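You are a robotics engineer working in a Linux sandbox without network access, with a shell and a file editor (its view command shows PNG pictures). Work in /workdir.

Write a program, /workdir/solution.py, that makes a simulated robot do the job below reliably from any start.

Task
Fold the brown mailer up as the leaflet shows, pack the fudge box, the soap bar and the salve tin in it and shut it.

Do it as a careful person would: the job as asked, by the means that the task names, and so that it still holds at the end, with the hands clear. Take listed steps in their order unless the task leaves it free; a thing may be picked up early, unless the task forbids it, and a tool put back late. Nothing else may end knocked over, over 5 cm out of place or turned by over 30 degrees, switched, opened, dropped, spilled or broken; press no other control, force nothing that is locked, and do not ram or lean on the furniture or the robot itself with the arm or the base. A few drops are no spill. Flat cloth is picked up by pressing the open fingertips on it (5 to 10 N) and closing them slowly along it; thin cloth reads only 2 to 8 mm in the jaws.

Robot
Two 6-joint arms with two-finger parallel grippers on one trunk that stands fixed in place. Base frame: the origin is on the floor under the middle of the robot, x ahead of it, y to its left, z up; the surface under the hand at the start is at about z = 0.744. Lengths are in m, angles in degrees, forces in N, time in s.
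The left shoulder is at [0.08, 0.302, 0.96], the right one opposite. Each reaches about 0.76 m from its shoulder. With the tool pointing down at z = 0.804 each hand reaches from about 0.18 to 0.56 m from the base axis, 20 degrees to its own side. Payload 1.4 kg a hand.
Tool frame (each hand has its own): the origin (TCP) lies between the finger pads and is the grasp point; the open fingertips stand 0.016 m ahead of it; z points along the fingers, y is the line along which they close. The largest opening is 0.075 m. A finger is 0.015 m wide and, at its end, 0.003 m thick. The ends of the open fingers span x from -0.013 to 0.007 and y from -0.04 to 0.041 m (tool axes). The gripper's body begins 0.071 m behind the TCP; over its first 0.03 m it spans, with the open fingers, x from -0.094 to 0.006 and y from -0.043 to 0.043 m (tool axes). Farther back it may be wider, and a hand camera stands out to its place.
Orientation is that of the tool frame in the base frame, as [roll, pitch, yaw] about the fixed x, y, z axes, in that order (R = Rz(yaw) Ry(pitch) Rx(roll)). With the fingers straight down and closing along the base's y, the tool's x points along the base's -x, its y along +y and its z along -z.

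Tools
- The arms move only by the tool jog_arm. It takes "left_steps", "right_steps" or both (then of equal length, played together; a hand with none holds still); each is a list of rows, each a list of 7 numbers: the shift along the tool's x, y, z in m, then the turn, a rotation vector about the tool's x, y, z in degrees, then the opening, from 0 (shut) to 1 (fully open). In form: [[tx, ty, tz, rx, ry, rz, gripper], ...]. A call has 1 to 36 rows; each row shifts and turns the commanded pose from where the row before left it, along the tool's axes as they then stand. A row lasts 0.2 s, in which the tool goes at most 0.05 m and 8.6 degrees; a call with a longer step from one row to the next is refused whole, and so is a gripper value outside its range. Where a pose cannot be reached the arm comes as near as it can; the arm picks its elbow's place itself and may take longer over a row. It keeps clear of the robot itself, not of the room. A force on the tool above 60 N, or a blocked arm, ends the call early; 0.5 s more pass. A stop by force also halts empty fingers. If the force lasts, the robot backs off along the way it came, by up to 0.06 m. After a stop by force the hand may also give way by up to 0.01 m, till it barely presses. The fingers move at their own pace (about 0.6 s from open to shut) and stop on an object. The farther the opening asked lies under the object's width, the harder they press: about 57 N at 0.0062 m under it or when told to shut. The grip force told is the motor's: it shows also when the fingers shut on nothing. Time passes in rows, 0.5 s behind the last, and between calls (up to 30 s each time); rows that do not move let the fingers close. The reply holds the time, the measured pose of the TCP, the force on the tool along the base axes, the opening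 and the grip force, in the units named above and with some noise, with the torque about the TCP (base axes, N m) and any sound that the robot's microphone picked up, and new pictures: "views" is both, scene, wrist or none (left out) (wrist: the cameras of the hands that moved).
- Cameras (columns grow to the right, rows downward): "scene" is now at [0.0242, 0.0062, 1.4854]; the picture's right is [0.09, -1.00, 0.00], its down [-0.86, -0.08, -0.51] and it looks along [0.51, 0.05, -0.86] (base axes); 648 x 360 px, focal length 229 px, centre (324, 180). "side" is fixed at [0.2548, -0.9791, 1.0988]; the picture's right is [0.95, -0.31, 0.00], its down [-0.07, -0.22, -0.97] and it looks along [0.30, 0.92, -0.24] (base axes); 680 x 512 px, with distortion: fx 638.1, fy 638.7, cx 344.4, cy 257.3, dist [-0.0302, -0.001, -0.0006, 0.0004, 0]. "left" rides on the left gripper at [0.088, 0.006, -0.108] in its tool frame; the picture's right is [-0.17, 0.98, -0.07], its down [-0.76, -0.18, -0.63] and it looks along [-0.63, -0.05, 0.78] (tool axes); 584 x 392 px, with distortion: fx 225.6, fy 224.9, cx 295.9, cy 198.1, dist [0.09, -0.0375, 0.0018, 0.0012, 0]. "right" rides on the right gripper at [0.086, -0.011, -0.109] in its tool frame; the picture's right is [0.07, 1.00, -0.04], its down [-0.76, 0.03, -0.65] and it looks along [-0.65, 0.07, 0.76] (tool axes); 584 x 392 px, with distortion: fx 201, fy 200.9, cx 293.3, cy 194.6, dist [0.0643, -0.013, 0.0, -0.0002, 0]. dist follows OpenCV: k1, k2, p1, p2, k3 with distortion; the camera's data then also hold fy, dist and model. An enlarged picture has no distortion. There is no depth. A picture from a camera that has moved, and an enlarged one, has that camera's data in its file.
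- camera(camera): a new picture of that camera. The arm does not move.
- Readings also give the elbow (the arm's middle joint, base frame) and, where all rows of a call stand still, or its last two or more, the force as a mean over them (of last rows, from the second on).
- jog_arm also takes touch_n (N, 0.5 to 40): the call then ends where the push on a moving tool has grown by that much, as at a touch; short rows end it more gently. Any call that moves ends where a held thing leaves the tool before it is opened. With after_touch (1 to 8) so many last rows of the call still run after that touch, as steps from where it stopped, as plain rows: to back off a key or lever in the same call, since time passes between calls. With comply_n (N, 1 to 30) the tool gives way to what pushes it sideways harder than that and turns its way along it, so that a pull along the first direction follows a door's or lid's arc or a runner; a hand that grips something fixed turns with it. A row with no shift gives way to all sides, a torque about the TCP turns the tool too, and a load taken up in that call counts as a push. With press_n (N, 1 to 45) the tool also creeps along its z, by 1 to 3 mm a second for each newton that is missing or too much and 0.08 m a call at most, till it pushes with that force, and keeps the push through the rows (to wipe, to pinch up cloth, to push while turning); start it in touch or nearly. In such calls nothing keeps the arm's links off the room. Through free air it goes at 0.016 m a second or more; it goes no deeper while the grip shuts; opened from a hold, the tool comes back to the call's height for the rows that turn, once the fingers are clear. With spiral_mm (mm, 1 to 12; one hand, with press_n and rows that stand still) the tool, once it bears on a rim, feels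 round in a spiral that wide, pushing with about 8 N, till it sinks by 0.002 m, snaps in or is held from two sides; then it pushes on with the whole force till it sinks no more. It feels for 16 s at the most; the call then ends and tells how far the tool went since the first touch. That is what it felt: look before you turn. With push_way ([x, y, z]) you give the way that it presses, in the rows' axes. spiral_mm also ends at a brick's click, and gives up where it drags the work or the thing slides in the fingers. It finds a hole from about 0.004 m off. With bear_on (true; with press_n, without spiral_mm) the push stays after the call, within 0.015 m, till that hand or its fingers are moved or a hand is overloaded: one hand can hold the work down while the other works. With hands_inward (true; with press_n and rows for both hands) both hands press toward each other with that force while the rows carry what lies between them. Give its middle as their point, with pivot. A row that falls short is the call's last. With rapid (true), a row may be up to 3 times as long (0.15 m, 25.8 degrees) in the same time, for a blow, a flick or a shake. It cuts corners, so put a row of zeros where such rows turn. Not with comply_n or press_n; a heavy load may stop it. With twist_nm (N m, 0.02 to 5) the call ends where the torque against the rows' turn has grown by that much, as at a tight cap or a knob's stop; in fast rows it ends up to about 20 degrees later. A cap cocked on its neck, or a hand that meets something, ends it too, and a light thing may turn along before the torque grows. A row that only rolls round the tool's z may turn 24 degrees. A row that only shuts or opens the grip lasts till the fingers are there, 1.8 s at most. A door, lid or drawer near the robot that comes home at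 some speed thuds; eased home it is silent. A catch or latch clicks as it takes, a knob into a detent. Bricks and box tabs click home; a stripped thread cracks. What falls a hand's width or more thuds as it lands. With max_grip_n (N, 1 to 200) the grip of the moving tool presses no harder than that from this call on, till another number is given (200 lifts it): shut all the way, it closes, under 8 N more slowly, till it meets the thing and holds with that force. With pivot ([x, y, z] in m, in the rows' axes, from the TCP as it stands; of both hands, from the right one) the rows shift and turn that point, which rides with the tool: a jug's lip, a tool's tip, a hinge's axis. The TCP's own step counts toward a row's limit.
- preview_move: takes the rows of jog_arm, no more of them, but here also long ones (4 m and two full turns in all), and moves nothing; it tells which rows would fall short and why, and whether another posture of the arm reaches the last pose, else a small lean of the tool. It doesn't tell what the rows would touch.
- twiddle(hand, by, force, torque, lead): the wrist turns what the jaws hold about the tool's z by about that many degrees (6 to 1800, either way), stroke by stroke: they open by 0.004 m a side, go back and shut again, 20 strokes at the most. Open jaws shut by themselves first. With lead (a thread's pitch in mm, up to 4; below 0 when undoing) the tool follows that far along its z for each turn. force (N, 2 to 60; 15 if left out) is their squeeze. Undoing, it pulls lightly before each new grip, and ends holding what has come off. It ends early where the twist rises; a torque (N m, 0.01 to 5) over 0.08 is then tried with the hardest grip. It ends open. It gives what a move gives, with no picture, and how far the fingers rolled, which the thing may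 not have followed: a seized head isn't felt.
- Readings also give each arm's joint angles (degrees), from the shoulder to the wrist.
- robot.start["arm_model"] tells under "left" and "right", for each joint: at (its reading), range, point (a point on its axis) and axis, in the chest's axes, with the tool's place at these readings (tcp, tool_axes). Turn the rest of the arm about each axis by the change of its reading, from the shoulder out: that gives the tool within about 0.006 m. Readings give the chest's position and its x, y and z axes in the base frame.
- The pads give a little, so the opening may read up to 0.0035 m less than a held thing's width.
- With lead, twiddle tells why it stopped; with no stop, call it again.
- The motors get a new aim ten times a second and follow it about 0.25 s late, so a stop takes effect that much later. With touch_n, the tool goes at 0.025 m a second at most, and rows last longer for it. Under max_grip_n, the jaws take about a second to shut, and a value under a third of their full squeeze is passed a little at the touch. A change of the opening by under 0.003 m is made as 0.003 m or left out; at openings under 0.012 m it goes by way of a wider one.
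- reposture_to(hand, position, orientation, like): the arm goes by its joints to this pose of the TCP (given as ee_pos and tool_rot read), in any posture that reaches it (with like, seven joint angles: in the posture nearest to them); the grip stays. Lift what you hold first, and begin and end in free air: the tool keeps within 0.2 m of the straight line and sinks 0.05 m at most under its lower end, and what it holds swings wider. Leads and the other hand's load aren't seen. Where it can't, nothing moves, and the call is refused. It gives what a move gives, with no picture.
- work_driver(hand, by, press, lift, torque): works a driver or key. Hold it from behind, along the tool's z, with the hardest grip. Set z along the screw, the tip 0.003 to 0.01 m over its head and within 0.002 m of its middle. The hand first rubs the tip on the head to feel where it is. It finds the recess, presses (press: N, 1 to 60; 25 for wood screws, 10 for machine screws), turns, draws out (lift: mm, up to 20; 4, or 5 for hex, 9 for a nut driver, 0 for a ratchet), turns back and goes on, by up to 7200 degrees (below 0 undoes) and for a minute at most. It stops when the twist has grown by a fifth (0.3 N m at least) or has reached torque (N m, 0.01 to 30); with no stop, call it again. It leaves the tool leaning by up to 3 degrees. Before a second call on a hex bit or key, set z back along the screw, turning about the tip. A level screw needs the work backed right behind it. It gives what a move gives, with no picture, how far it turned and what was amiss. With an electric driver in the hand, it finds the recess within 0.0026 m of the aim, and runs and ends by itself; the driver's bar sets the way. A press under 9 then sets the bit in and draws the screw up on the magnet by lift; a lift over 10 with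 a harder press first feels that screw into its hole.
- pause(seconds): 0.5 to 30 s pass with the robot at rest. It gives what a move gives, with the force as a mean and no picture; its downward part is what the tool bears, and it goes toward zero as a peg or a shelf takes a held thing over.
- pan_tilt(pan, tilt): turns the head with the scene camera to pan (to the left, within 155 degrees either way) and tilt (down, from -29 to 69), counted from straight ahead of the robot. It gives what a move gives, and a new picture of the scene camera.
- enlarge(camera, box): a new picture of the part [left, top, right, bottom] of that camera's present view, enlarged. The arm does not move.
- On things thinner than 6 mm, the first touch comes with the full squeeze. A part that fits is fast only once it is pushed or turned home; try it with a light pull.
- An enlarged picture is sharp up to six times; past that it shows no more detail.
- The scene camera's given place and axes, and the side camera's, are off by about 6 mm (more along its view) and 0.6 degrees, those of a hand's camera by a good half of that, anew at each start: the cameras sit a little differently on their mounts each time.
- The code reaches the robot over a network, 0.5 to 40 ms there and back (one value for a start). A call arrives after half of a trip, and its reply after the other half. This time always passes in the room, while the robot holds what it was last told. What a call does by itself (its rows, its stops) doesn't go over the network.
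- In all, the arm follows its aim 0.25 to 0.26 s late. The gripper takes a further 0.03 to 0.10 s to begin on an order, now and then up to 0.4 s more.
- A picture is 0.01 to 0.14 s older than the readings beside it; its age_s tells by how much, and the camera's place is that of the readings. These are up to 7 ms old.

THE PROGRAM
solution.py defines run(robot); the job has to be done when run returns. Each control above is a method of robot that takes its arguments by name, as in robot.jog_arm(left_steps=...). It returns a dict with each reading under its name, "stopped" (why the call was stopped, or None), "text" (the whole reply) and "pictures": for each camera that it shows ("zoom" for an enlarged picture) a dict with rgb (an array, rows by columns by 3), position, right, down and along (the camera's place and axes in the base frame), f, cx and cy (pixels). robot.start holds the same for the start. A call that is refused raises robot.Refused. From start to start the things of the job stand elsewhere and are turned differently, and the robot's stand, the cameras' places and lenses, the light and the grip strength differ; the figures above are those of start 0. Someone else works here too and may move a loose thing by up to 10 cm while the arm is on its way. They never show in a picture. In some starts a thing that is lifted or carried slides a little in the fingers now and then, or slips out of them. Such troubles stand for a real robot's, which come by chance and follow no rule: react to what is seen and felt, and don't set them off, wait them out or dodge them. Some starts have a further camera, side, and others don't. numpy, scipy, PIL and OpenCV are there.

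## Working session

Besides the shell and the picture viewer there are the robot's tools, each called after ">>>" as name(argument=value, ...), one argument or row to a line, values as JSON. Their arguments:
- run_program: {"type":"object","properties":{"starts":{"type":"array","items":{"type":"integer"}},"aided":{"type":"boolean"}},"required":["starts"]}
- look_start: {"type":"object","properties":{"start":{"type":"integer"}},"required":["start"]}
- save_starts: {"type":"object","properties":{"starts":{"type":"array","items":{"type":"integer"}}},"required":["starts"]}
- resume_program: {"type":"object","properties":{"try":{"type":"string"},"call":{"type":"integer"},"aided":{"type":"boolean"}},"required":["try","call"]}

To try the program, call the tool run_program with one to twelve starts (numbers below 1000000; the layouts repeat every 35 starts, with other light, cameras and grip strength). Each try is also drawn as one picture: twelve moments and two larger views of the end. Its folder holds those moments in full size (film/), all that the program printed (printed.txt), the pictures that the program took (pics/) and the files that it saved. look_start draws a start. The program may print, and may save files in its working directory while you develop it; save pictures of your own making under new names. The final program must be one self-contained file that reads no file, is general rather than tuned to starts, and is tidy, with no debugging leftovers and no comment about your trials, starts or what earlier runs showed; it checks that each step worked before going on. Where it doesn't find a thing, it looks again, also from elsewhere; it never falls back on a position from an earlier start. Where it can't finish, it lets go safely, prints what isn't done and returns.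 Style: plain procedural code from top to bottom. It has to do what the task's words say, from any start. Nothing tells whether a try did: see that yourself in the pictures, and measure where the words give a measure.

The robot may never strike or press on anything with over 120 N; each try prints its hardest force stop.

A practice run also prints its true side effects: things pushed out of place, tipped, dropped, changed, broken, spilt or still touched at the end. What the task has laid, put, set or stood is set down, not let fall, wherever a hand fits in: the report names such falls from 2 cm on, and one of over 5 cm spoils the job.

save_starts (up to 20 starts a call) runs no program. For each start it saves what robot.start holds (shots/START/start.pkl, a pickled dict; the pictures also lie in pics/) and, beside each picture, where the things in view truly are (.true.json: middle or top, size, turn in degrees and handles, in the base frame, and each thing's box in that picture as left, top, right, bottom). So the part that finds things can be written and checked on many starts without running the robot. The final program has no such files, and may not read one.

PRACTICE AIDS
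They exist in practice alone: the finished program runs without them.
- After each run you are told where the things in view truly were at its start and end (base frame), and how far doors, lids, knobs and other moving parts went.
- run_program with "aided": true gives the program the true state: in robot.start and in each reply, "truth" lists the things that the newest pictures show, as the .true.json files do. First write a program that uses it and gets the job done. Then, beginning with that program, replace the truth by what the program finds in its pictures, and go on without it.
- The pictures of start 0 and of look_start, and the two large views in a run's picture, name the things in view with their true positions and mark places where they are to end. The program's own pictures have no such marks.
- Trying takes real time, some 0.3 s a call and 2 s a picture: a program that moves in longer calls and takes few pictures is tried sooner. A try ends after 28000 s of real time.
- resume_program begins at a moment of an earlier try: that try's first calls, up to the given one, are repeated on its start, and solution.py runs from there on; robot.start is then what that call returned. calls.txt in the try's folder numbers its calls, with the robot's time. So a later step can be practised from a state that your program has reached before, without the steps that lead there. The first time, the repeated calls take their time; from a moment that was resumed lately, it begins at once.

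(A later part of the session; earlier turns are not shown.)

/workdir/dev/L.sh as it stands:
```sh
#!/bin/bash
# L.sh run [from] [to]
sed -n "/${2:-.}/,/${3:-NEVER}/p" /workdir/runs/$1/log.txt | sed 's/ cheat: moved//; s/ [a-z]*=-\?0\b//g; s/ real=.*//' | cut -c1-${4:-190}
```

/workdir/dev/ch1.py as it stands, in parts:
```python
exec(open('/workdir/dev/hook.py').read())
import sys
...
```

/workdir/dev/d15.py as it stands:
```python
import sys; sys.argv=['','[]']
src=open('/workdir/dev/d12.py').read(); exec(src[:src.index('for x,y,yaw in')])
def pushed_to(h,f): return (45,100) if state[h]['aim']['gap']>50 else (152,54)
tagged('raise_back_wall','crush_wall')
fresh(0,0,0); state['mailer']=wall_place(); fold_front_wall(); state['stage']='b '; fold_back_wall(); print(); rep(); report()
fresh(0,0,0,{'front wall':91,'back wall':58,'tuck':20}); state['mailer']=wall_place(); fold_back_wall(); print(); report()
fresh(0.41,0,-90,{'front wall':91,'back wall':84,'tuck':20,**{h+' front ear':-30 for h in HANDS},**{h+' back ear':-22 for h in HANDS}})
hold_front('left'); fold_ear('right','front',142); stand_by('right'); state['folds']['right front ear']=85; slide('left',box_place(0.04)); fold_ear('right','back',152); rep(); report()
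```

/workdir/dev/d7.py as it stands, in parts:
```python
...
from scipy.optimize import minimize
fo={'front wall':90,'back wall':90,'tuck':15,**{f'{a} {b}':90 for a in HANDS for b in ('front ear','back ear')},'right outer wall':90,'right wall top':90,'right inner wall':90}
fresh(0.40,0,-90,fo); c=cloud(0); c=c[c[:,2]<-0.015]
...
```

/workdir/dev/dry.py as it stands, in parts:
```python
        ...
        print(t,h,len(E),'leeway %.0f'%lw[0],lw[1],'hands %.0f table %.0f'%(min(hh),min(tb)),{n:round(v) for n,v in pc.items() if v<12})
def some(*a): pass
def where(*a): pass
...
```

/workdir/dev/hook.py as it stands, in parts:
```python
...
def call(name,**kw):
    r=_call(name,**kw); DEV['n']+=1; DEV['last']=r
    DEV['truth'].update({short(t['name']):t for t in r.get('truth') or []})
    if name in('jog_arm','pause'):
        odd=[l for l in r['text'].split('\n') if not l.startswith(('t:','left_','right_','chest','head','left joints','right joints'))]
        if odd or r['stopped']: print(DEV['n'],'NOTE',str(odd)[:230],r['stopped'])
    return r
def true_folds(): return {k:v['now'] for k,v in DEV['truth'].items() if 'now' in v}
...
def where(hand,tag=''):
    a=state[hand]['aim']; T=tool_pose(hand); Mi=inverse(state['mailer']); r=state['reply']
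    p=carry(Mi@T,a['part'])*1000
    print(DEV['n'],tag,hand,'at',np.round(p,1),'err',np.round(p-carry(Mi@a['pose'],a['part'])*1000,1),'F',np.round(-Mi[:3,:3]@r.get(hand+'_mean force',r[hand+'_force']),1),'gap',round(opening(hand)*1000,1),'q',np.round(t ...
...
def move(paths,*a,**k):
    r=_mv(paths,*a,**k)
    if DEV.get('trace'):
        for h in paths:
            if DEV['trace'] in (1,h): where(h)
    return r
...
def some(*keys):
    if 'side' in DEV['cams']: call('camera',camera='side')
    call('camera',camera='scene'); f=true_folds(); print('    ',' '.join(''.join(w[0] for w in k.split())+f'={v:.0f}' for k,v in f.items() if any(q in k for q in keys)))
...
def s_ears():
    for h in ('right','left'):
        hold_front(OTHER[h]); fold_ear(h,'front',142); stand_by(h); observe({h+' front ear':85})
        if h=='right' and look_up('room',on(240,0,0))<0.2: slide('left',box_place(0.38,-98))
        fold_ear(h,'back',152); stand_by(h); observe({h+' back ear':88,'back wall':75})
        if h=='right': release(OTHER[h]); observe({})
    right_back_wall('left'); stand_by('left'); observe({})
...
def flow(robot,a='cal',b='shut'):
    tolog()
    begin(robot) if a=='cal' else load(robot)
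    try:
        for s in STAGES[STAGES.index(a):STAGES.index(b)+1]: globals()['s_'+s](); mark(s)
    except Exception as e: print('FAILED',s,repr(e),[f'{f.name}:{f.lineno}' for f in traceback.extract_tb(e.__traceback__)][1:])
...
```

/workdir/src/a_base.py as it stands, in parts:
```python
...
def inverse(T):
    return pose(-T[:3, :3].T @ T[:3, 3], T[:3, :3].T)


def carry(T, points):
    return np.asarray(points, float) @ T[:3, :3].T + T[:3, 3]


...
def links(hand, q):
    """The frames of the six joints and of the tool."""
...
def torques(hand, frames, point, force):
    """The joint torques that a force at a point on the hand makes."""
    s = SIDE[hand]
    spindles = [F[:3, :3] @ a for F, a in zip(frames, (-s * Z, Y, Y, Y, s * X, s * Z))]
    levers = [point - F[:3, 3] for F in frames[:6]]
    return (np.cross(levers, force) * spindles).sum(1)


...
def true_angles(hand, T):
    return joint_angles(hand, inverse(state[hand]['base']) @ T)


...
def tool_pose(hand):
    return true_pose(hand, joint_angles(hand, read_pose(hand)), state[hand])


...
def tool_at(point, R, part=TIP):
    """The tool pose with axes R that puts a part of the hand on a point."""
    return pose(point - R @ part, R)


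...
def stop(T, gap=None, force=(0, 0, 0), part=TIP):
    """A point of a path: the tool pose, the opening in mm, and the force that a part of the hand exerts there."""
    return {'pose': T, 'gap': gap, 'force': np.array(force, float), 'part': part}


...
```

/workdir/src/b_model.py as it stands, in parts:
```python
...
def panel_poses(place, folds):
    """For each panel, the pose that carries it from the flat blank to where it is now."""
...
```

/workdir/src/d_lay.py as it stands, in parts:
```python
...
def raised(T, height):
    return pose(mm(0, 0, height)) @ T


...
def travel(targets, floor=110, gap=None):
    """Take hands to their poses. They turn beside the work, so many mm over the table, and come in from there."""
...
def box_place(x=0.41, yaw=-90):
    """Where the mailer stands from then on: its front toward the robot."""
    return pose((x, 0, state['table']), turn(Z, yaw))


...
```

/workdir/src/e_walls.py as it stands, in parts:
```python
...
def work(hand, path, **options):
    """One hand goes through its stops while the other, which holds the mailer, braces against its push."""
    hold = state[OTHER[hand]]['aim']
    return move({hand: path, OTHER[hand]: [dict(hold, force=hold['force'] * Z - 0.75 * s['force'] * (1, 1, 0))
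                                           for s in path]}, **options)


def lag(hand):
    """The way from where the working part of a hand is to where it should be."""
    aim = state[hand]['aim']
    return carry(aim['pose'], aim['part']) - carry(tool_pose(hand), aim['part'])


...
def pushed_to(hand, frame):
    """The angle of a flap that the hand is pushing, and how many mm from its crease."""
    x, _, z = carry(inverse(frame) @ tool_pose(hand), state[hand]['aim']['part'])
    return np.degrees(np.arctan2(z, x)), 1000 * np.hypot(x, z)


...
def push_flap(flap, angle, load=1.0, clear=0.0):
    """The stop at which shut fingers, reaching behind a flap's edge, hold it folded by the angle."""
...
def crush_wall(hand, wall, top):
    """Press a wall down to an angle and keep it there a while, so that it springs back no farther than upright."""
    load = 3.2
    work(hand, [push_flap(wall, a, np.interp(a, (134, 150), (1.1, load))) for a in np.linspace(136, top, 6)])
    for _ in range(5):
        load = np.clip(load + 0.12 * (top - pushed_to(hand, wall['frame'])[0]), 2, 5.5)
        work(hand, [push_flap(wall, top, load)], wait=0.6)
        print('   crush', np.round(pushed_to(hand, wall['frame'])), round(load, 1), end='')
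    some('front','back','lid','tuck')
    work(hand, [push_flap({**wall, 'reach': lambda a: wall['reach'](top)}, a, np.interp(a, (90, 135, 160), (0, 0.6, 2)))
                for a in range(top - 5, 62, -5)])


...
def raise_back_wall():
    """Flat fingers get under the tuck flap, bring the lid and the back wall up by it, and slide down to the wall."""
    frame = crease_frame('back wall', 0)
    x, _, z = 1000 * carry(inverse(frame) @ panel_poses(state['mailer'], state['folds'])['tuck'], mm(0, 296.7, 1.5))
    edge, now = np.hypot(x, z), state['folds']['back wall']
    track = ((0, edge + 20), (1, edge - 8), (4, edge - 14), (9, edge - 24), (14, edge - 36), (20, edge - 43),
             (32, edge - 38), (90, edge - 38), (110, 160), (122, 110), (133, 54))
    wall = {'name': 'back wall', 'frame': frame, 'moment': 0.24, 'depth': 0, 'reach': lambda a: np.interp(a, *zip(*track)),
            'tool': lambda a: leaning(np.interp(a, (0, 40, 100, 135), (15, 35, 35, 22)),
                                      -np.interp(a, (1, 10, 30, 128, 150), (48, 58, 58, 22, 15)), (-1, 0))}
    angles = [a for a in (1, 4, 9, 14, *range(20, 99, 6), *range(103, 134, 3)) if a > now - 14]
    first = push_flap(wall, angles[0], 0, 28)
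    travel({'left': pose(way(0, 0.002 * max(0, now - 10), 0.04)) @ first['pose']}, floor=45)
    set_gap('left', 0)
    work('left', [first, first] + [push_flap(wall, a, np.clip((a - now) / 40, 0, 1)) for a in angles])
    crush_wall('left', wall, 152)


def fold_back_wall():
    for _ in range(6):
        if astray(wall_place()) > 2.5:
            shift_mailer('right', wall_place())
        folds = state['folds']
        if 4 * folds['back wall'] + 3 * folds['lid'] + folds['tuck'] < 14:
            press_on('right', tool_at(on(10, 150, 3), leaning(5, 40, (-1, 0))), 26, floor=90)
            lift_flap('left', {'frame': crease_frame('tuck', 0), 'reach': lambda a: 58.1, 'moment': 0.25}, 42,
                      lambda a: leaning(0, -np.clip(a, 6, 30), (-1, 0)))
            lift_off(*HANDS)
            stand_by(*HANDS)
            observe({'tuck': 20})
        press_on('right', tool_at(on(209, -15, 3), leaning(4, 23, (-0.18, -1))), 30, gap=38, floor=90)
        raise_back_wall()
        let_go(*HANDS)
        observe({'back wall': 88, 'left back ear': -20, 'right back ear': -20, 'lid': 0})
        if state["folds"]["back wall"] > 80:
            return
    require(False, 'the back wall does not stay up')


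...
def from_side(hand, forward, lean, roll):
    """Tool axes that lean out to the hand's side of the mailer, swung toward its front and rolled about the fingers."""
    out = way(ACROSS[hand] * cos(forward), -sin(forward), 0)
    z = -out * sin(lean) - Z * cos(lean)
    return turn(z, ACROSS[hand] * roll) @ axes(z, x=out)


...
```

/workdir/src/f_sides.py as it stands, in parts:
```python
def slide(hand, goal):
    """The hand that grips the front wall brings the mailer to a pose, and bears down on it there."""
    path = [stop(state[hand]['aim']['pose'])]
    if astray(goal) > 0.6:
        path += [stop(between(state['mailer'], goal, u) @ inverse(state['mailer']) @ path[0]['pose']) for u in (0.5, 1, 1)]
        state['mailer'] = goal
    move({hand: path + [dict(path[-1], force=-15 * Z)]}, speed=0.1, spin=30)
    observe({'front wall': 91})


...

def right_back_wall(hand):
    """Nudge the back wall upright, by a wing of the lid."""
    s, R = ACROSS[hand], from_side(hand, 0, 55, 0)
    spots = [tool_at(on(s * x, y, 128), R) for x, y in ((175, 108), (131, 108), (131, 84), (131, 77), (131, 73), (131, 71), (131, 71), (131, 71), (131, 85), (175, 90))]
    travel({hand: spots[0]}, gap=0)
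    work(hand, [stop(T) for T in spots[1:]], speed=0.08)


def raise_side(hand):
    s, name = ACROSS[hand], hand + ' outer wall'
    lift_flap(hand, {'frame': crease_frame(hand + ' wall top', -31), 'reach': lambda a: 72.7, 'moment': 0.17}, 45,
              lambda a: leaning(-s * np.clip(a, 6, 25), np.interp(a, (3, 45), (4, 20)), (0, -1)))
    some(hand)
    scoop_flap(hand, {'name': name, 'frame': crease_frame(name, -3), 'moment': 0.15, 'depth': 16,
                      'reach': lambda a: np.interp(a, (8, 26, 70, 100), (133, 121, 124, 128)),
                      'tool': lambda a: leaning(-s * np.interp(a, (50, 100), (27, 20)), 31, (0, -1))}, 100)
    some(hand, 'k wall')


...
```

View /workdir/pics/m.png

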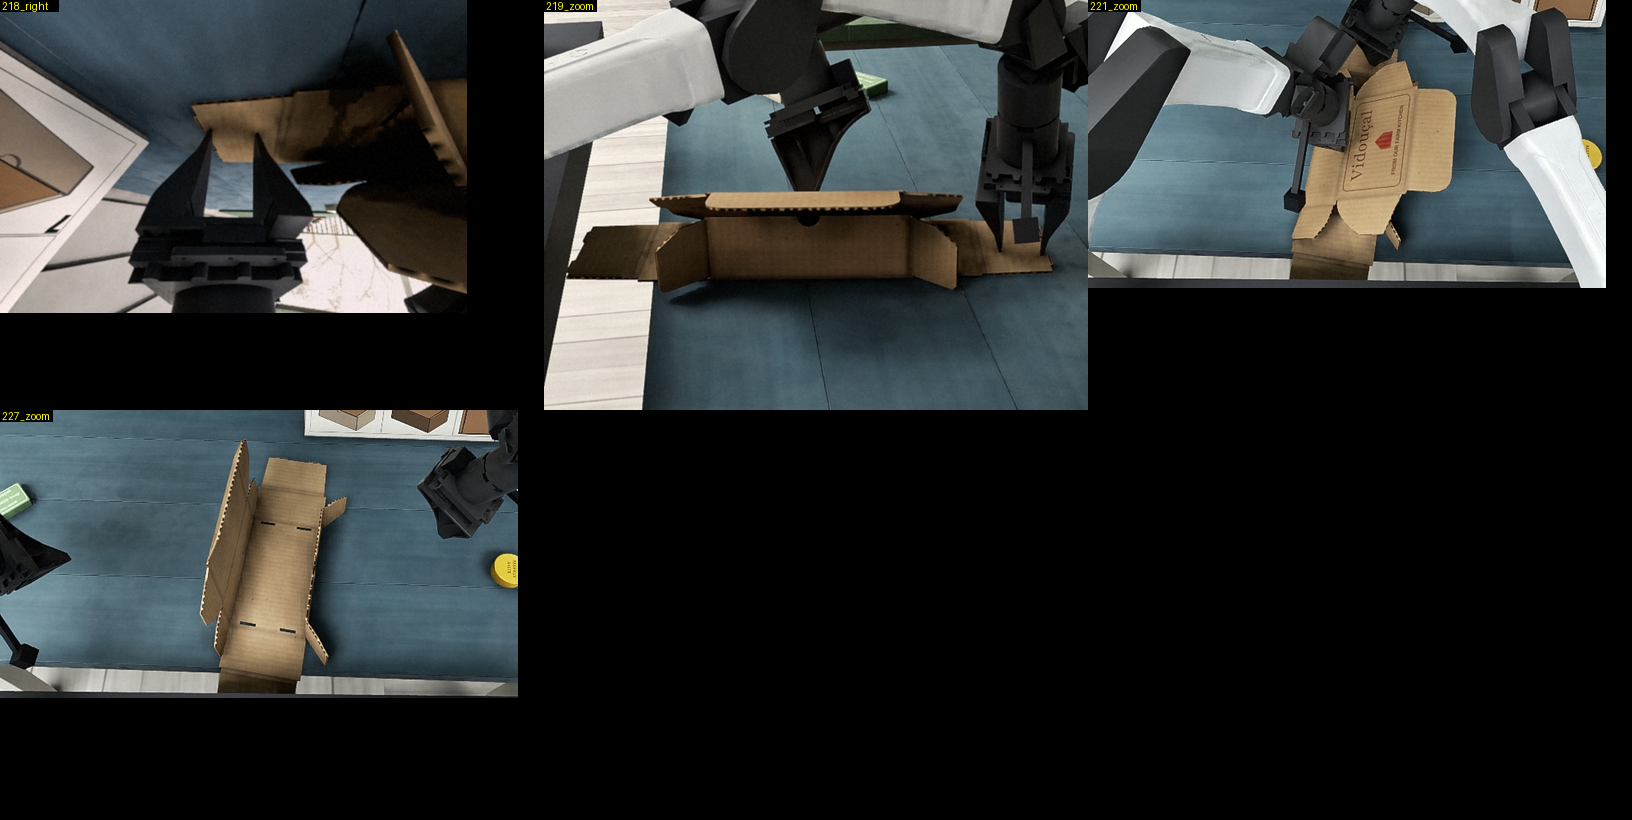

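```bash
cd /workdir && cat > solution.py <<'E'
exec(open('/workdir/dev/hook.py').read())
def crush_wall(hand,wall,top):
    def rep(t): where(hand,t); call('camera',camera='scene'); f=true_folds(); print('      ',{k:f[k] for k in ('back wall','left back ear','lid','left outer wall','right outer wall') if k in f})
    work(hand, [push_flap(wall, a, np.interp(a, (134, 150), (1.1, 3.2))) for a in np.linspace(136, top, 6)]); rep('3.2')
    work(hand,[push_flap(wall,top,4.4)],wait=0.6); rep('4.4')
    a=state['right']['aim']; move({'right':[dict(a,force=0.1*a['force']),stop(a['pose']),stop(raised(a['pose'],6))]},wait=1); rep('free')
    s=push_flap(wall,top,4.4)
    for v in ((0,-8,0),(0,6,0),(0,0,-10),(0,0,-16),(0,0,-22)):
        move({hand:[dict(s,force=s['force']+way(*v))]},wait=1); rep(str(v))
    raise RuntimeError('end')
def run(robot):
    flow(robot,'back','back')
E
```

```text
(no output)
```

>>> resume_program(
  try="102_start22",
  call=157,
  aided=true,
)

```text
start 22: the program ran to its end; ended at 278 s after 35 calls; force stops 0; side effects: farm box flap is still touched; picture: runs/104_start22/film.png
truly, at the start (base frame, m): brown mailer middle [0.429, -0.048, 0.733], turned 60.0 degrees; fudge box middle [0.386, 0.473, 0.742], turned 120.0 degrees; brown mailer inside top [0.426, -0.046, 0.734], turned 60.0 degrees; soap bar middle [0.32, 0.276, 0.741], turned -49.0 degrees; salve tin middle [0.387, -0.388, 0.741], turned 167.0 degrees; brown mailer right lid wing middle [0.328, 0.14, 0.733], turned to 0.0 degrees (shut 90.0, open 0.0); brown mailer right back ear middle [0.413, 0.102, 0.733], turned to 0.0 degrees (shut 90.0, open 0.0); brown mailer lid middle [0.273, 0.044, 0.733], turned to -0.0 degrees (shut 90.0, open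 0.0); brown mailer back wall middle [0.35, -0.002, 0.733], turned to -0.0 degrees (shut 90.0, open 0.0); brown mailer right wall top middle [0.513, 0.096, 0.733], turned to 0.0 degrees (shut 90.0, open 0.0); brown mailer right outer wall middle [0.495, 0.065, 0.733], turned to -0.0 degrees (shut 90.0, open 0.0); brown mailer right inner wall middle [0.531, 0.126, 0.733], turned to 0.0 degrees (shut 90.0, open 0.0); brown mailer tuck flap middle [0.198, 0.087, 0.733], turned to -0.0 degrees (shut 90.0, open 0.0); brown mailer left back ear middle [0.29, -0.107, 0.733], turned to 0.0 degrees (shut 90.0, open 0.0); brown mailer left lid wing middle [0.216, -0.052, 0.733], turned to 0.0 degrees (shut 90.0, open 0.0); brown mailer left outer wall middle [0.363, -0.161, 0.733], turned to -0.0 degrees (shut 90.0, open 0.0)
truly, at the end (base frame, m): brown mailer middle [0.363, -0.094, 0.733], turned -10.0 degrees; fudge box middle [0.386, 0.473, 0.742], turned 120.0 degrees; brown mailer inside top [0.364, -0.09, 0.734], turned -10.0 degrees; soap bar middle [0.506, 0.456, 0.741], turned -50.0 degrees; salve tin middle [0.387, -0.388, 0.741], turned 167.0 degrees; brown mailer back wall middle [0.375, -0.03, 0.765], turned to 79.9 degrees (shut 90.0, open 0.0); brown mailer right inner wall middle [0.562, -0.13, 0.733], turned to 0.1 degrees (shut 90.0, open 0.0); brown mailer right wall top middle [0.528, -0.123, 0.733], turned to -0.1 degrees (shut 90.0, open 0.0); brown mailer right back ear middle [0.494, -0.052, 0.763], turned to -0.8 degrees (shut 90.0, open 0.0); brown mailer right outer wall middle [0.492, -0.117, 0.733], turned to 0.0 degrees (shut 90.0, open 0.0); brown mailer left back ear middle [0.255, -0.009, 0.763], turned to -0.8 degrees (shut 90.0, open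 0.0); brown mailer lid middle [0.377, -0.016, 0.853], turned to 0.8 degrees (shut 90.0, open 0.0); brown mailer left lid wing middle [0.268, 0.004, 0.854], turned to 0.1 degrees (shut 90.0, open 0.0); brown mailer right lid wing middle [0.487, -0.035, 0.854], turned to 0.1 degrees (shut 90.0, open 0.0); brown mailer left outer wall middle [0.234, -0.071, 0.733], turned to -0.0 degrees (shut 90.0, open 0.0); brown mailer right front ear middle [0.463, -0.188, 0.765], turned to -40.5 degrees (shut 90.0, open 0.0)
truly, parts that move: brown mailer right lid wing turns from 90 (shut) to 0 (open) degrees: 0 at the start, 0 to 0.1 on the way, 0.1 at the end; brown mailer right back ear turns from 90 (shut) to 0 (open) degrees: 0 at the start, -3.9 to 0 on the way, -0.8 at the end; brown mailer lid turns from 90 (shut) to 0 (open) degrees: -0 at the start, -0 to 1.5 on the way, 0.8 at the end; brown mailer back wall turns from 90 (shut) to 0 (open) degrees: -0 at the start, -0 to 140 on the way, 79.9 at the end; brown mailer right wall top turns from 90 (shut) to 0 (open) degrees: 0 at the start, -0.4 to 0 on the way, -0.1 at the end; brown mailer right outer wall turns from 90 (shut) to 0 (open) degrees: -0 at the start, -0 to -0 on the way, 0 at the end; brown mailer right inner wall turns from 90 (shut) to 0 (open) degrees: 0 at the start, 0 to 0.4 on the way, 0.1 at the end; brown mailer tuck flap turns from 90 (shut) to 0 (open) degrees: -0 at the start, -0 to 50.8 on the way, 22.3 at the end
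FAILED back RuntimeError('end') ['s_back:108', 'fold_back_wall:201', 'raise_back_wall:185', 'crush_wall:10']
```

```bash
cd /workdir && dev/L.sh 104_start22 . NEVER 200
```

```text
resumed /workdir/runs/102_start22/S_front.pkl
163 58 49 left at [ -1.  276.3  44.2] err [-1.   5.2 -5.5] F [ -2.3 -11.1  -5. ] gap 75.0 q [  0.  46.  86.  55.  62. -13.]
fold_back_wall 168 t=246 [-2.2  5.8] 0.6 fw=94 t=22 lfe=-41 rfe=-41
175 3.2 left at [-4.1 13.4 35.5] err [-4.1  1.4  7.3] F [  3.   -6.3 -21.4] gap 0.0 q [ 39.  34. 112.   9.  87.  32.]
       {'back wall': 138.9, 'left back ear': -2.1, 'lid': 1.5, 'left outer wall': 0.0, 'right outer wall': 0.0}
177 4.4 left at [-6.5 11.5 30. ] err [-6.5 -0.5  1.8] F [  2.1  -6.2 -25.8] gap 0.0 q [ 40.  35. 112.   9.  87.  32.]
       {'back wall': 140.0, 'left back ear': -3.9, 'lid': 1.5, 'left outer wall': 0.0, 'right outer wall': -0.0}
179 free left at [-29.9  15.8   0.3] err [-29.9   3.8 -27.9] F [ -1.6  -1.7 -14. ] gap 0.0 q [ 40.  38. 113.   9.  86.  33.]
       {'back wall': 82.4, 'left back ear': -0.8, 'lid': 0.8, 'left outer wall': 0.0, 'right outer wall': 0.0}
181 (0, -8, 0) left at [-28.5  12.4   1.5] err [-28.5   0.4 -26.7] F [ -2.1  -8.1 -11.8] gap 0.0 q [ 40.  38. 113.   8.  86.  33.]
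       {'back wall': 82.0, 'left back ear': -0.8, 'lid': 0.8, 'left outer wall': 0.0, 'right outer wall': 0.0}
183 (0, 6, 0) left at [-30.2  20.3  -0.7] err [-30.2   8.2 -28.9] F [ -2.6   5.8 -11.3] gap 0.0 q [ 40.  38. 113.   9.  87.  32.]
       {'back wall': 81.7, 'left back ear': -0.8, 'lid': 0.8, 'left outer wall': 0.0, 'right outer wall': 0.0}
185 (0, 0, -10) left at [-35.   17.6  -2.5] err [-35.    5.6 -30.7] F [ -3.   -0.5 -20. ] gap 0.0 q [ 40.  38. 114.   9.  86.  32.]
       {'back wall': 81.2, 'left back ear': -0.8, 'lid': 0.8, 'left outer wall': -0.0, 'right outer wall': 0.0}
187 NOTE ["left hand out of reach, approached as far as the arm can: row 1 (row 1: the arm would meet the robot's body; short by 0.004 m and 1.0 degrees)"] None
188 (0, 0, -16) left at [-27.4  17.1   1.5] err [ 8.7 -2.4  5.9] F [ 0.6 -3.1 -3.1] gap 0.0 q [ 40.  38. 113.   8.  86.  32.]
       {'back wall': 80.7, 'left back ear': -0.8, 'lid': 0.8, 'left outer wall': -0.0, 'right outer wall': 0.0}
190 NOTE ["left hand out of reach, approached as far as the arm can: row 7 (row 7: the arm would meet the robot's body; short by 0.024 m and 5.0 degrees)"] None
191 (0, 0, -22) left at [-27.4  17.2   1.7] err [11.  -3.6  9.7] F [-2.  -0.  -5.3] gap 0.0 q [ 40.  38. 113.   9.  86.  32.]
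       {'back wall': 79.9, 'left back ear': -0.8, 'lid': 0.8, 'left outer wall': -0.0, 'right outer wall': 0.0}
FAILED back RuntimeError('end') ['s_back:108', 'fold_back_wall:201', 'raise_back_wall:185', 'crush_wall:10']
```

```bash
cd /workdir && python3 - <<'E'
p='src/e_walls.py'; s=open(p).read()
s=s.replace('''def lag(hand):
    """The way from where the working part of a hand is to where it should be."""
    aim = state[hand]['aim']
    return carry(aim['pose'], aim['part']) - carry(tool_pose(hand), aim['part'])
''','''def felt(hand):
    """Where the working part of a hand is, with the links bent by the force that it exerts."""
    aim, q = state[hand]['aim'], true_angles(hand, tool_pose(hand))
    frames = links(hand, q)
    bent = FLEX * np.degrees(torques(hand, frames, carry(frames[-1], aim['part']), aim['force']) / STIFFNESS)
    return carry(state[hand]['base'] @ links(hand, q - bent)[-1], aim['part'])


def lag(hand):
    """The way from where the working part of a hand is to where it should be."""
    return carry(state[hand]['aim']['pose'], state[hand]['aim']['part']) - felt(hand)
''').replace("carry(inverse(frame) @ tool_pose(hand), state[hand]['aim']['part'])","carry(inverse(frame), felt(hand))")
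a=s.index("    load = 3.2"); b=s.index("    some('front','back','lid','tuck')")
s=s[:a]+'''    load, kept = 2.4, 0
    work(hand, [push_flap(wall, a, np.interp(a, (134, 150), (1.1, load))) for a in np.linspace(136, top, 6)])
    for _ in range(20):
        short = top - pushed_to(hand, wall['frame'])[0]
        load, kept = np.clip(load + np.clip(0.15 * short, -1, 0.6), 1.5, 8.5), kept + (short < 2.5)
        if kept <= 5:
            work(hand, [push_flap(wall, top, load)], wait=0.4)
            call('camera',camera='scene'); print(f"{top - short:.0f}/{true_folds()[wall['name']]:.0f}@{load:.1f},{pushed_to(hand, wall['frame'])[1]:.0f}", end=' ')
'''+s[b:]
s=s.replace("(15, 35, 35, 22)","(15, 35, 35, 8)").replace("crush_wall('left', wall, 152)","crush_wall('left', wall, 153)").replace('state["folds"]["back wall"] > 80',"state['folds']['back wall'] > 84")
open(p,'w').write(s)
p='src/f_sides.py'; s=open(p).read()
s=s.replace("force=-15 * Z","force=-24 * Z")
a=s.index("def right_back_wall"); b=s.index("def raise_side")
s=s[:a]+'''def right_back_wall(hand):
    """Nudge the back wall upright, by a wing of the lid."""
    s, R, now = ACROSS[hand], from_side(hand, 0, 55, 0), state['folds']['back wall']

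    def at(angle, x=131):
        wing = panel_poses(state['mailer'], {**state['folds'], 'back wall': angle})['lid']
        return stop(tool_at(carry(wing, mm(s * x, 186, -6)), R))

    travel({hand: at(now - 11, 175)['pose']}, gap=0)
    work(hand, [at(a) for a in (now - 11, now - 2, 83, 85, 86.5, 87.5, 87.5, 87.5, 81)] + [at(79, 175)], speed=0.08)


'''+s[b:]
open(p,'w').write(s)
E
sed -i 's/^def some(\*a): pass/def some(*a): pass\ndef true_folds(): return dict.fromkeys(PANELS,0)/' dev/dry.py; python3 dev/d15.py | sed 's/.*@[0-9.,]* //' | head -12 | cut -c1-150
cat > solution.py <<'E'
exec(open('/workdir/dev/hook.py').read())
def run(robot):
    globals()['where']=lambda *a,**k:None
    flow(robot,'back')
E
```

```text
   b fold_back_wall leeway 8 [62, 16]
   b raise_back_wall leeway 14 [62, 25]
   b crush_wall leeway 24 [62, 25]
fold_front_wall left 76 leeway 35 [13, 47, 81, 53, 45, -1] hands 67 table 21 {'floor': 7}
fold_front_wall right 85 leeway 37 [-10, 8, 112, 51, 72, -7] hands 67 table 34 {'front wall': 10}
crush_wall right 89 leeway 56 [29, 42, 97, 31, 81, 43] hands 40 table 64 {}
crush_wall left 89 leeway 44 [24, 64, 90, 26, 66, 9] hands 40 table 21 {'floor': 7}
b fold_back_wall right 98 leeway 23 [20, 70, 43, 49, 74, -43] hands 62 table 27 {'lid': 7, 'right inner wall': 10, 'right front tab': 11}
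b fold_back_wall left 65 leeway 8 [-3, 46, 63, 80, 62, -19] hands 62 table 41 {'tuck': 11}
b raise_back_wall left 38 leeway 14 [-9, 38, 77, 74, 62, -20] hands 84 table 12 {'tuck': 0}
b raise_back_wall right 31 leeway 24 [20, 83, 50, 56, 77, -43] hands 84 table 43 {'right inner wall': 10, 'right front tab': 11}
```

>>> resume_program(
  try="102_start22",
  call=157,
  aided=true,
)

```text
start 22: the program ran to its end; ended at 616 s after 316 calls; force stops 0; side effects: none; picture: runs/105_start22/film.png
truly, at the start (base frame, m): brown mailer middle [0.429, -0.048, 0.733], turned 60.0 degrees; fudge box middle [0.386, 0.473, 0.742], turned 120.0 degrees; brown mailer inside top [0.426, -0.046, 0.734], turned 60.0 degrees; soap bar middle [0.32, 0.276, 0.741], turned -49.0 degrees; salve tin middle [0.387, -0.388, 0.741], turned 167.0 degrees; brown mailer right lid wing middle [0.328, 0.14, 0.733], turned to 0.0 degrees (shut 90.0, open 0.0); brown mailer right back ear middle [0.413, 0.102, 0.733], turned to 0.0 degrees (shut 90.0, open 0.0); brown mailer lid middle [0.273, 0.044, 0.733], turned to -0.0 degrees (shut 90.0, open 0.0); brown mailer back wall middle [0.35, -0.002, 0.733], turned to -0.0 degrees (shut 90.0, open 0.0); brown mailer right wall top middle [0.513, 0.096, 0.733], turned to 0.0 degrees (shut 90.0, open 0.0); brown mailer right outer wall middle [0.495, 0.065, 0.733], turned to -0.0 degrees (shut 90.0, open 0.0); brown mailer right inner wall middle [0.531, 0.126, 0.733], turned to 0.0 degrees (shut 90.0, open 0.0); brown mailer tuck flap middle [0.198, 0.087, 0.733], turned to -0.0 degrees (shut 90.0, open 0.0); brown mailer left back ear middle [0.29, -0.107, 0.733], turned to 0.0 degrees (shut 90.0, open 0.0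); brown mailer left lid wing middle [0.216, -0.052, 0.733], turned to 0.0 degrees (shut 90.0, open 0.0); brown mailer left outer wall middle [0.363, -0.161, 0.733], turned to -0.0 degrees (shut 90.0, open 0.0)
truly, at the end (base frame, m): brown mailer middle [0.407, 0.009, 0.733], turned -91.0 degrees; fudge box middle [0.386, 0.473, 0.742], turned 120.0 degrees; brown mailer inside top [0.411, 0.008, 0.734], turned -91.0 degrees; soap bar middle [0.506, 0.456, 0.741], turned -50.0 degrees; salve tin middle [0.387, -0.388, 0.741], turned 167.0 degrees; brown mailer left wall top middle [0.409, 0.104, 0.798], turned to 77.6 degrees (shut 90.0, open 0.0); brown mailer right wall top middle [0.405, -0.087, 0.798], turned to 91.7 degrees (shut 90.0, open 0.0); brown mailer left outer wall middle [0.409, 0.107, 0.765], turned to 89.7 degrees (shut 90.0, open 0.0); brown mailer left inner wall middle [0.409, 0.1, 0.767], turned to 101.6 degrees (shut 90.0, open 0.0); brown mailer right front ear middle [0.372, -0.086, 0.764], turned to 89.5 degrees (shut 90.0, open 0.0); brown mailer left lid wing middle [0.409, 0.095, 0.771], turned to 92.1 degrees (shut 90.0, open 0.0); brown mailer right outer wall middle [0.405, -0.09, 0.765], turned to 89.6 degrees (shut 90.0, open 0.0); brown mailer left back ear middle [0.441, 0.103, 0.763], turned to 89.5 degrees (shut 90.0, open 0.0); brown mailer right inner wall middle [0.405, -0.083, 0.765], turned to 87.7 degrees (shut 90.0, open 0.0); brown mailer right lid wing middle [0.406, -0.077, 0.771], turned to 93.7 degrees (shut 90.0, open 0.0); brown mailer right back ear middle [0.437, -0.087, 0.763], turned to 89.5 degrees (shut 90.0, open 0.0)
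truly, parts that move: brown mailer right lid wing turns from 90 (shut) to 0 (open) degrees: 0 at the start, 0 to 162.9 on the way, 93.7 at the end; brown mailer right back ear turns from 90 (shut) to 0 (open) degrees: 0 at the start, -19.2 to 161.5 on the way, 89.5 at the end; brown mailer lid turns from 90 (shut) to 0 (open) degrees: -0 at the start, -1 to 91.2 on the way, 91.1 at the end; brown mailer back wall turns from 90 (shut) to 0 (open) degrees: -0 at the start, -0 to 146.5 on the way, 91.2 at the end; brown mailer right wall top turns from 90 (shut) to 0 (open) degrees: 0 at the start, -0.4 to 94 on the way, 91.7 at the end; brown mailer right outer wall turns from 90 (shut) to 0 (open) degrees: -0 at the start, -0 to 90.4 on the way, 89.6 at the end; brown mailer right inner wall turns from 90 (shut) to 0 (open) degrees: 0 at the start, 0 to 113.4 on the way, 87.7 at the end; brown mailer tuck flap turns from 90 (shut) to 0 (open) degrees: -0 at the start, -0 to 119.9 on the way, 88.5 at the end
```

```bash
cd /workdir && dev/L.sh 105_start22 . NEVER 330
```

```text
resumed /workdir/runs/102_start22/S_front.pkl
fold_back_wall 168 t=247 [-1.   5.9] 0.3 fw=94 t=22 lfe=-41 rfe=-41
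142/139@3.0,56 143/140@3.6,56 144/140@4.2,57 144/141@4.8,57 145/142@5.4,58 145/142@6.0,55 148/143@6.6,54 150/144@7.0,54 151/144@7.3,54 151/145@7.6,55 152/145@7.7,55 152/146@7.8,55 153/146@7.8,55      rbe=-19 l=1 bw=146 t=22 lbe=-19 rfe=-41 fw=94 lfe=-41
fold_back_wall 208 t=288 [-1.3 -5.5] 2.2 fw=94 bw=86 l=1 t=22 lfe=-41 lbe=-6 rfe=-41 rbe=-6
SAVED back at call 210 t=289
shift_mailer 219 t=302 [0.1 0.3] 0.3 fw=93 bw=84 l=1 t=22 lfe=-41 lbe=-6 rfe=-41 rbe=-6
SAVED B at call 221 t=303
slide 227 t=312 [ 1.4 -0.4] 0.2 fw=91 bw=83 l=1 t=22 lfe=-41 lbe=-6 rfe=-41 rbe=-6
     bw=83 rfe=158 fw=91
s_ears 237 t=333 [-5.1  5. ] 1.5 fw=91 bw=83 t=22 lfe=-40 lbe=-6 rfe=91 rbe=-6
     rbe=162 bw=75 fw=91
s_ears 247 t=348 [ 1.4 -2.9] -1.7 fw=91 bw=75 t=22 lfe=-40 lbe=-6 rfe=91 rbe=94
s_ears 254 t=353 [ 1.  -0.4] 0.4 fw=91 bw=75 t=22 lfe=-40 lbe=-6 rfe=91 rbe=94
slide 261 t=361 [ 0.7 -2.3] 0.5 fw=91 bw=74 t=22 lfe=-40 lbe=-6 rfe=91 rbe=94
     bw=74 fw=91 lfe=153
s_ears 271 t=381 [3.2 2.4] -1.2 fw=91 bw=74 t=22 lfe=89 lbe=-6 rfe=91 rbe=93
     bw=72 lbe=154 fw=91
s_ears 281 t=396 [-0.9 -2.4] 1.6 fw=91 bw=72 t=22 lfe=82 lbe=89 rfe=91 rbe=93
s_ears 287 t=404 [0.2 0. ] -0.1 fw=91 bw=87 t=22 lfe=82 lbe=89 rfe=91 rbe=93
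SAVED ears at call 289 t=405
     lbe=89 lw=1 lwt=6 lfe=82 liw=21
     bw=87 lbe=89 lw=1 low=80 lwt=14 lfe=89 liw=36
     l=1 bw=87 lbe=90 lw=1 low=90 fw=91 lwt=30 lfe=90 liw=132
     l=1 bw=87 lbe=90 lw=1 low=90 fw=91 lwt=59 lfe=90 liw=121
     l=1 bw=87 lbe=90 lw=1 low=90 fw=91 lwt=66 lfe=90 liw=114
316 NOTE ['heard: click, click'] None
     l=1 bw=87 lbe=90 lw=1 low=90 fw=91 lwt=81 lfe=90 liw=100
     l=1 bw=88 lbe=90 lw=1 low=90 fw=91 lwt=78 lfe=90 liw=102
sidew 330 t=453 [2.3 4.2] -1.3 fw=91 bw=88 t=22 lfe=90 lbe=90 low=90 lwt=78 liw=102 rfe=91 rbe=93
SAVED one at call 332 t=454
slide 338 t=462 [ 0.6 -0.7] 0.1 fw=91 bw=88 t=22 lfe=90 lbe=90 low=90 lwt=78 liw=102 rfe=91 rbe=93
     rbe=93 rwt=11 row=4 riw=3 rfe=91
     rbe=93 bw=88 rwt=23 row=90 riw=10 rfe=91
     rbe=90 l=1 bw=88 rwt=84 row=89 riw=83 rfe=90 fw=91 lwt=78
     rbe=90 l=1 bw=88 rwt=66 row=90 riw=113 rfe=90 fw=91 lwt=78
361 NOTE ['heard: click, click'] None
     rbe=90 l=1 bw=88 rwt=94 row=90 riw=86 rfe=90 fw=91 lwt=78
     rbe=90 l=1 bw=89 rwt=92 row=90 riw=88 rfe=90 fw=90 lwt=78
sidew 375 t=504 [-0.3  1.6] 0.4 fw=91 bw=89 t=22 lfe=90 lbe=90 low=90 lwt=78 liw=102 rfe=90 rbe=90 row=90 rwt=92 riw=88
SAVED box at call 377 t=505
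slide 383 t=512 [ 0.2 -0. ] -0.0 fw=91 bw=90 t=22 lfe=90 lbe=90 low=90 lwt=78 liw=102 rfe=90 rbe=90 row=90 rwt=92 riw=88
     rw=72 rbe=90 l=3 bw=90 rwt=92 row=90 riw=88 rfe=90 fw=91 lwt=78
     rw=118 rbe=90 l=-1 bw=90 rwt=92 row=90 riw=88 rfe=90 fw=91 lwt=78
     rw=163 rbe=90 bw=90 rwt=92 row=90 riw=88 rfe=90 fw=91 lwt=78
s_wings 404 t=534 [-0.5  0.7] 0.3 fw=91 bw=90 t=17 lfe=90 lbe=90 low=90 lwt=78 liw=102 rfe=90 rbe=90 row=90 rwt=92 riw=88 rw=94
slide 411 t=541 [-2.6  1. ] 0.2 fw=90 bw=90 t=17 lfe=90 lbe=90 low=90 lwt=78 liw=102 rfe=90 rbe=90 row=90 rwt=92 riw=88 rw=94
     bw=90 rwt=92 lbe=90 lw=67 low=90 fw=91 lwt=78 lfe=90 liw=102
     l=-1 bw=90 rwt=92 lbe=90 lw=113 low=90 fw=90 lwt=78 lfe=90 liw=102
     bw=90 rwt=92 lbe=90 lw=160 low=90 fw=90 lwt=78 lfe=90 liw=102
s_wings 432 t=562 [0.7 0.5] -0.3 fw=90 bw=90 t=17 lfe=90 lbe=90 low=90 lwt=78 liw=102 lw=92 rfe=90 rbe=90 row=90 rwt=92 riw=88 rw=94
SAVED wings at call 434 t=564
     rw=94 l=6 bw=90 t=120 lw=92
s_bent 446 t=584 [ 1.2 -0.1] 0.1 fw=90 bw=90 t=67 lfe=90 lbe=90 low=90 lwt=78 liw=102 lw=92 rfe=90 rbe=90 row=90 rwt=92 riw=88 rw=94
SAVED bent at call 448 t=585
     rw=94 l=74 bw=91 t=101 lw=92
     rw=94 l=91 bw=91 t=88 lw=92
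     rw=94 l=91 bw=91 t=88 lw=92
s_shut 471 t=615 [ 0.8 -5.2] -1.8 fw=89 bw=91 l=91 t=88 lfe=90 lbe=90 low=90 lwt=78 liw=102 lw=92 rfe=90 rbe=90 row=90 rwt=92 riw=88 rw=94
SAVED shut at call 473 t=616
```

```bash
cd /workdir
cat > dev/vs.py <<'E'
import sys,pickle,glob,cv2,numpy as np
fs=sorted(glob.glob('/workdir/runs/%s/V_*.pkl'%sys.argv[1])); idx=eval(sys.argv[2]); ims=[]
for i in idx:
    d=pickle.load(open(fs[i],'rb')); im=d['pic']['rgb'].copy(); im=im[:,60:-60].copy(); cv2.putText(im,f"{i} {fs[i].split('/')[-1]}",(2,14),0,0.5,(255,255,0)); ims.append(im)
while len(ims)%3: ims.append(ims[0]*0)
print(len(fs),d['pic']['rgb'].shape,d['pic']['f'])
cv2.imwrite('/workdir/pics/m.png',np.vstack([np.hstack(ims[i:i+3]) for i in range(0,len(ims),3)])[...,::-1])
E
python3 dev/vs.py 105_start22 "[0,2,3,6,10,11,13,15,17,18,19]"
```

```text
20 (360, 648, 3) 660.9
```

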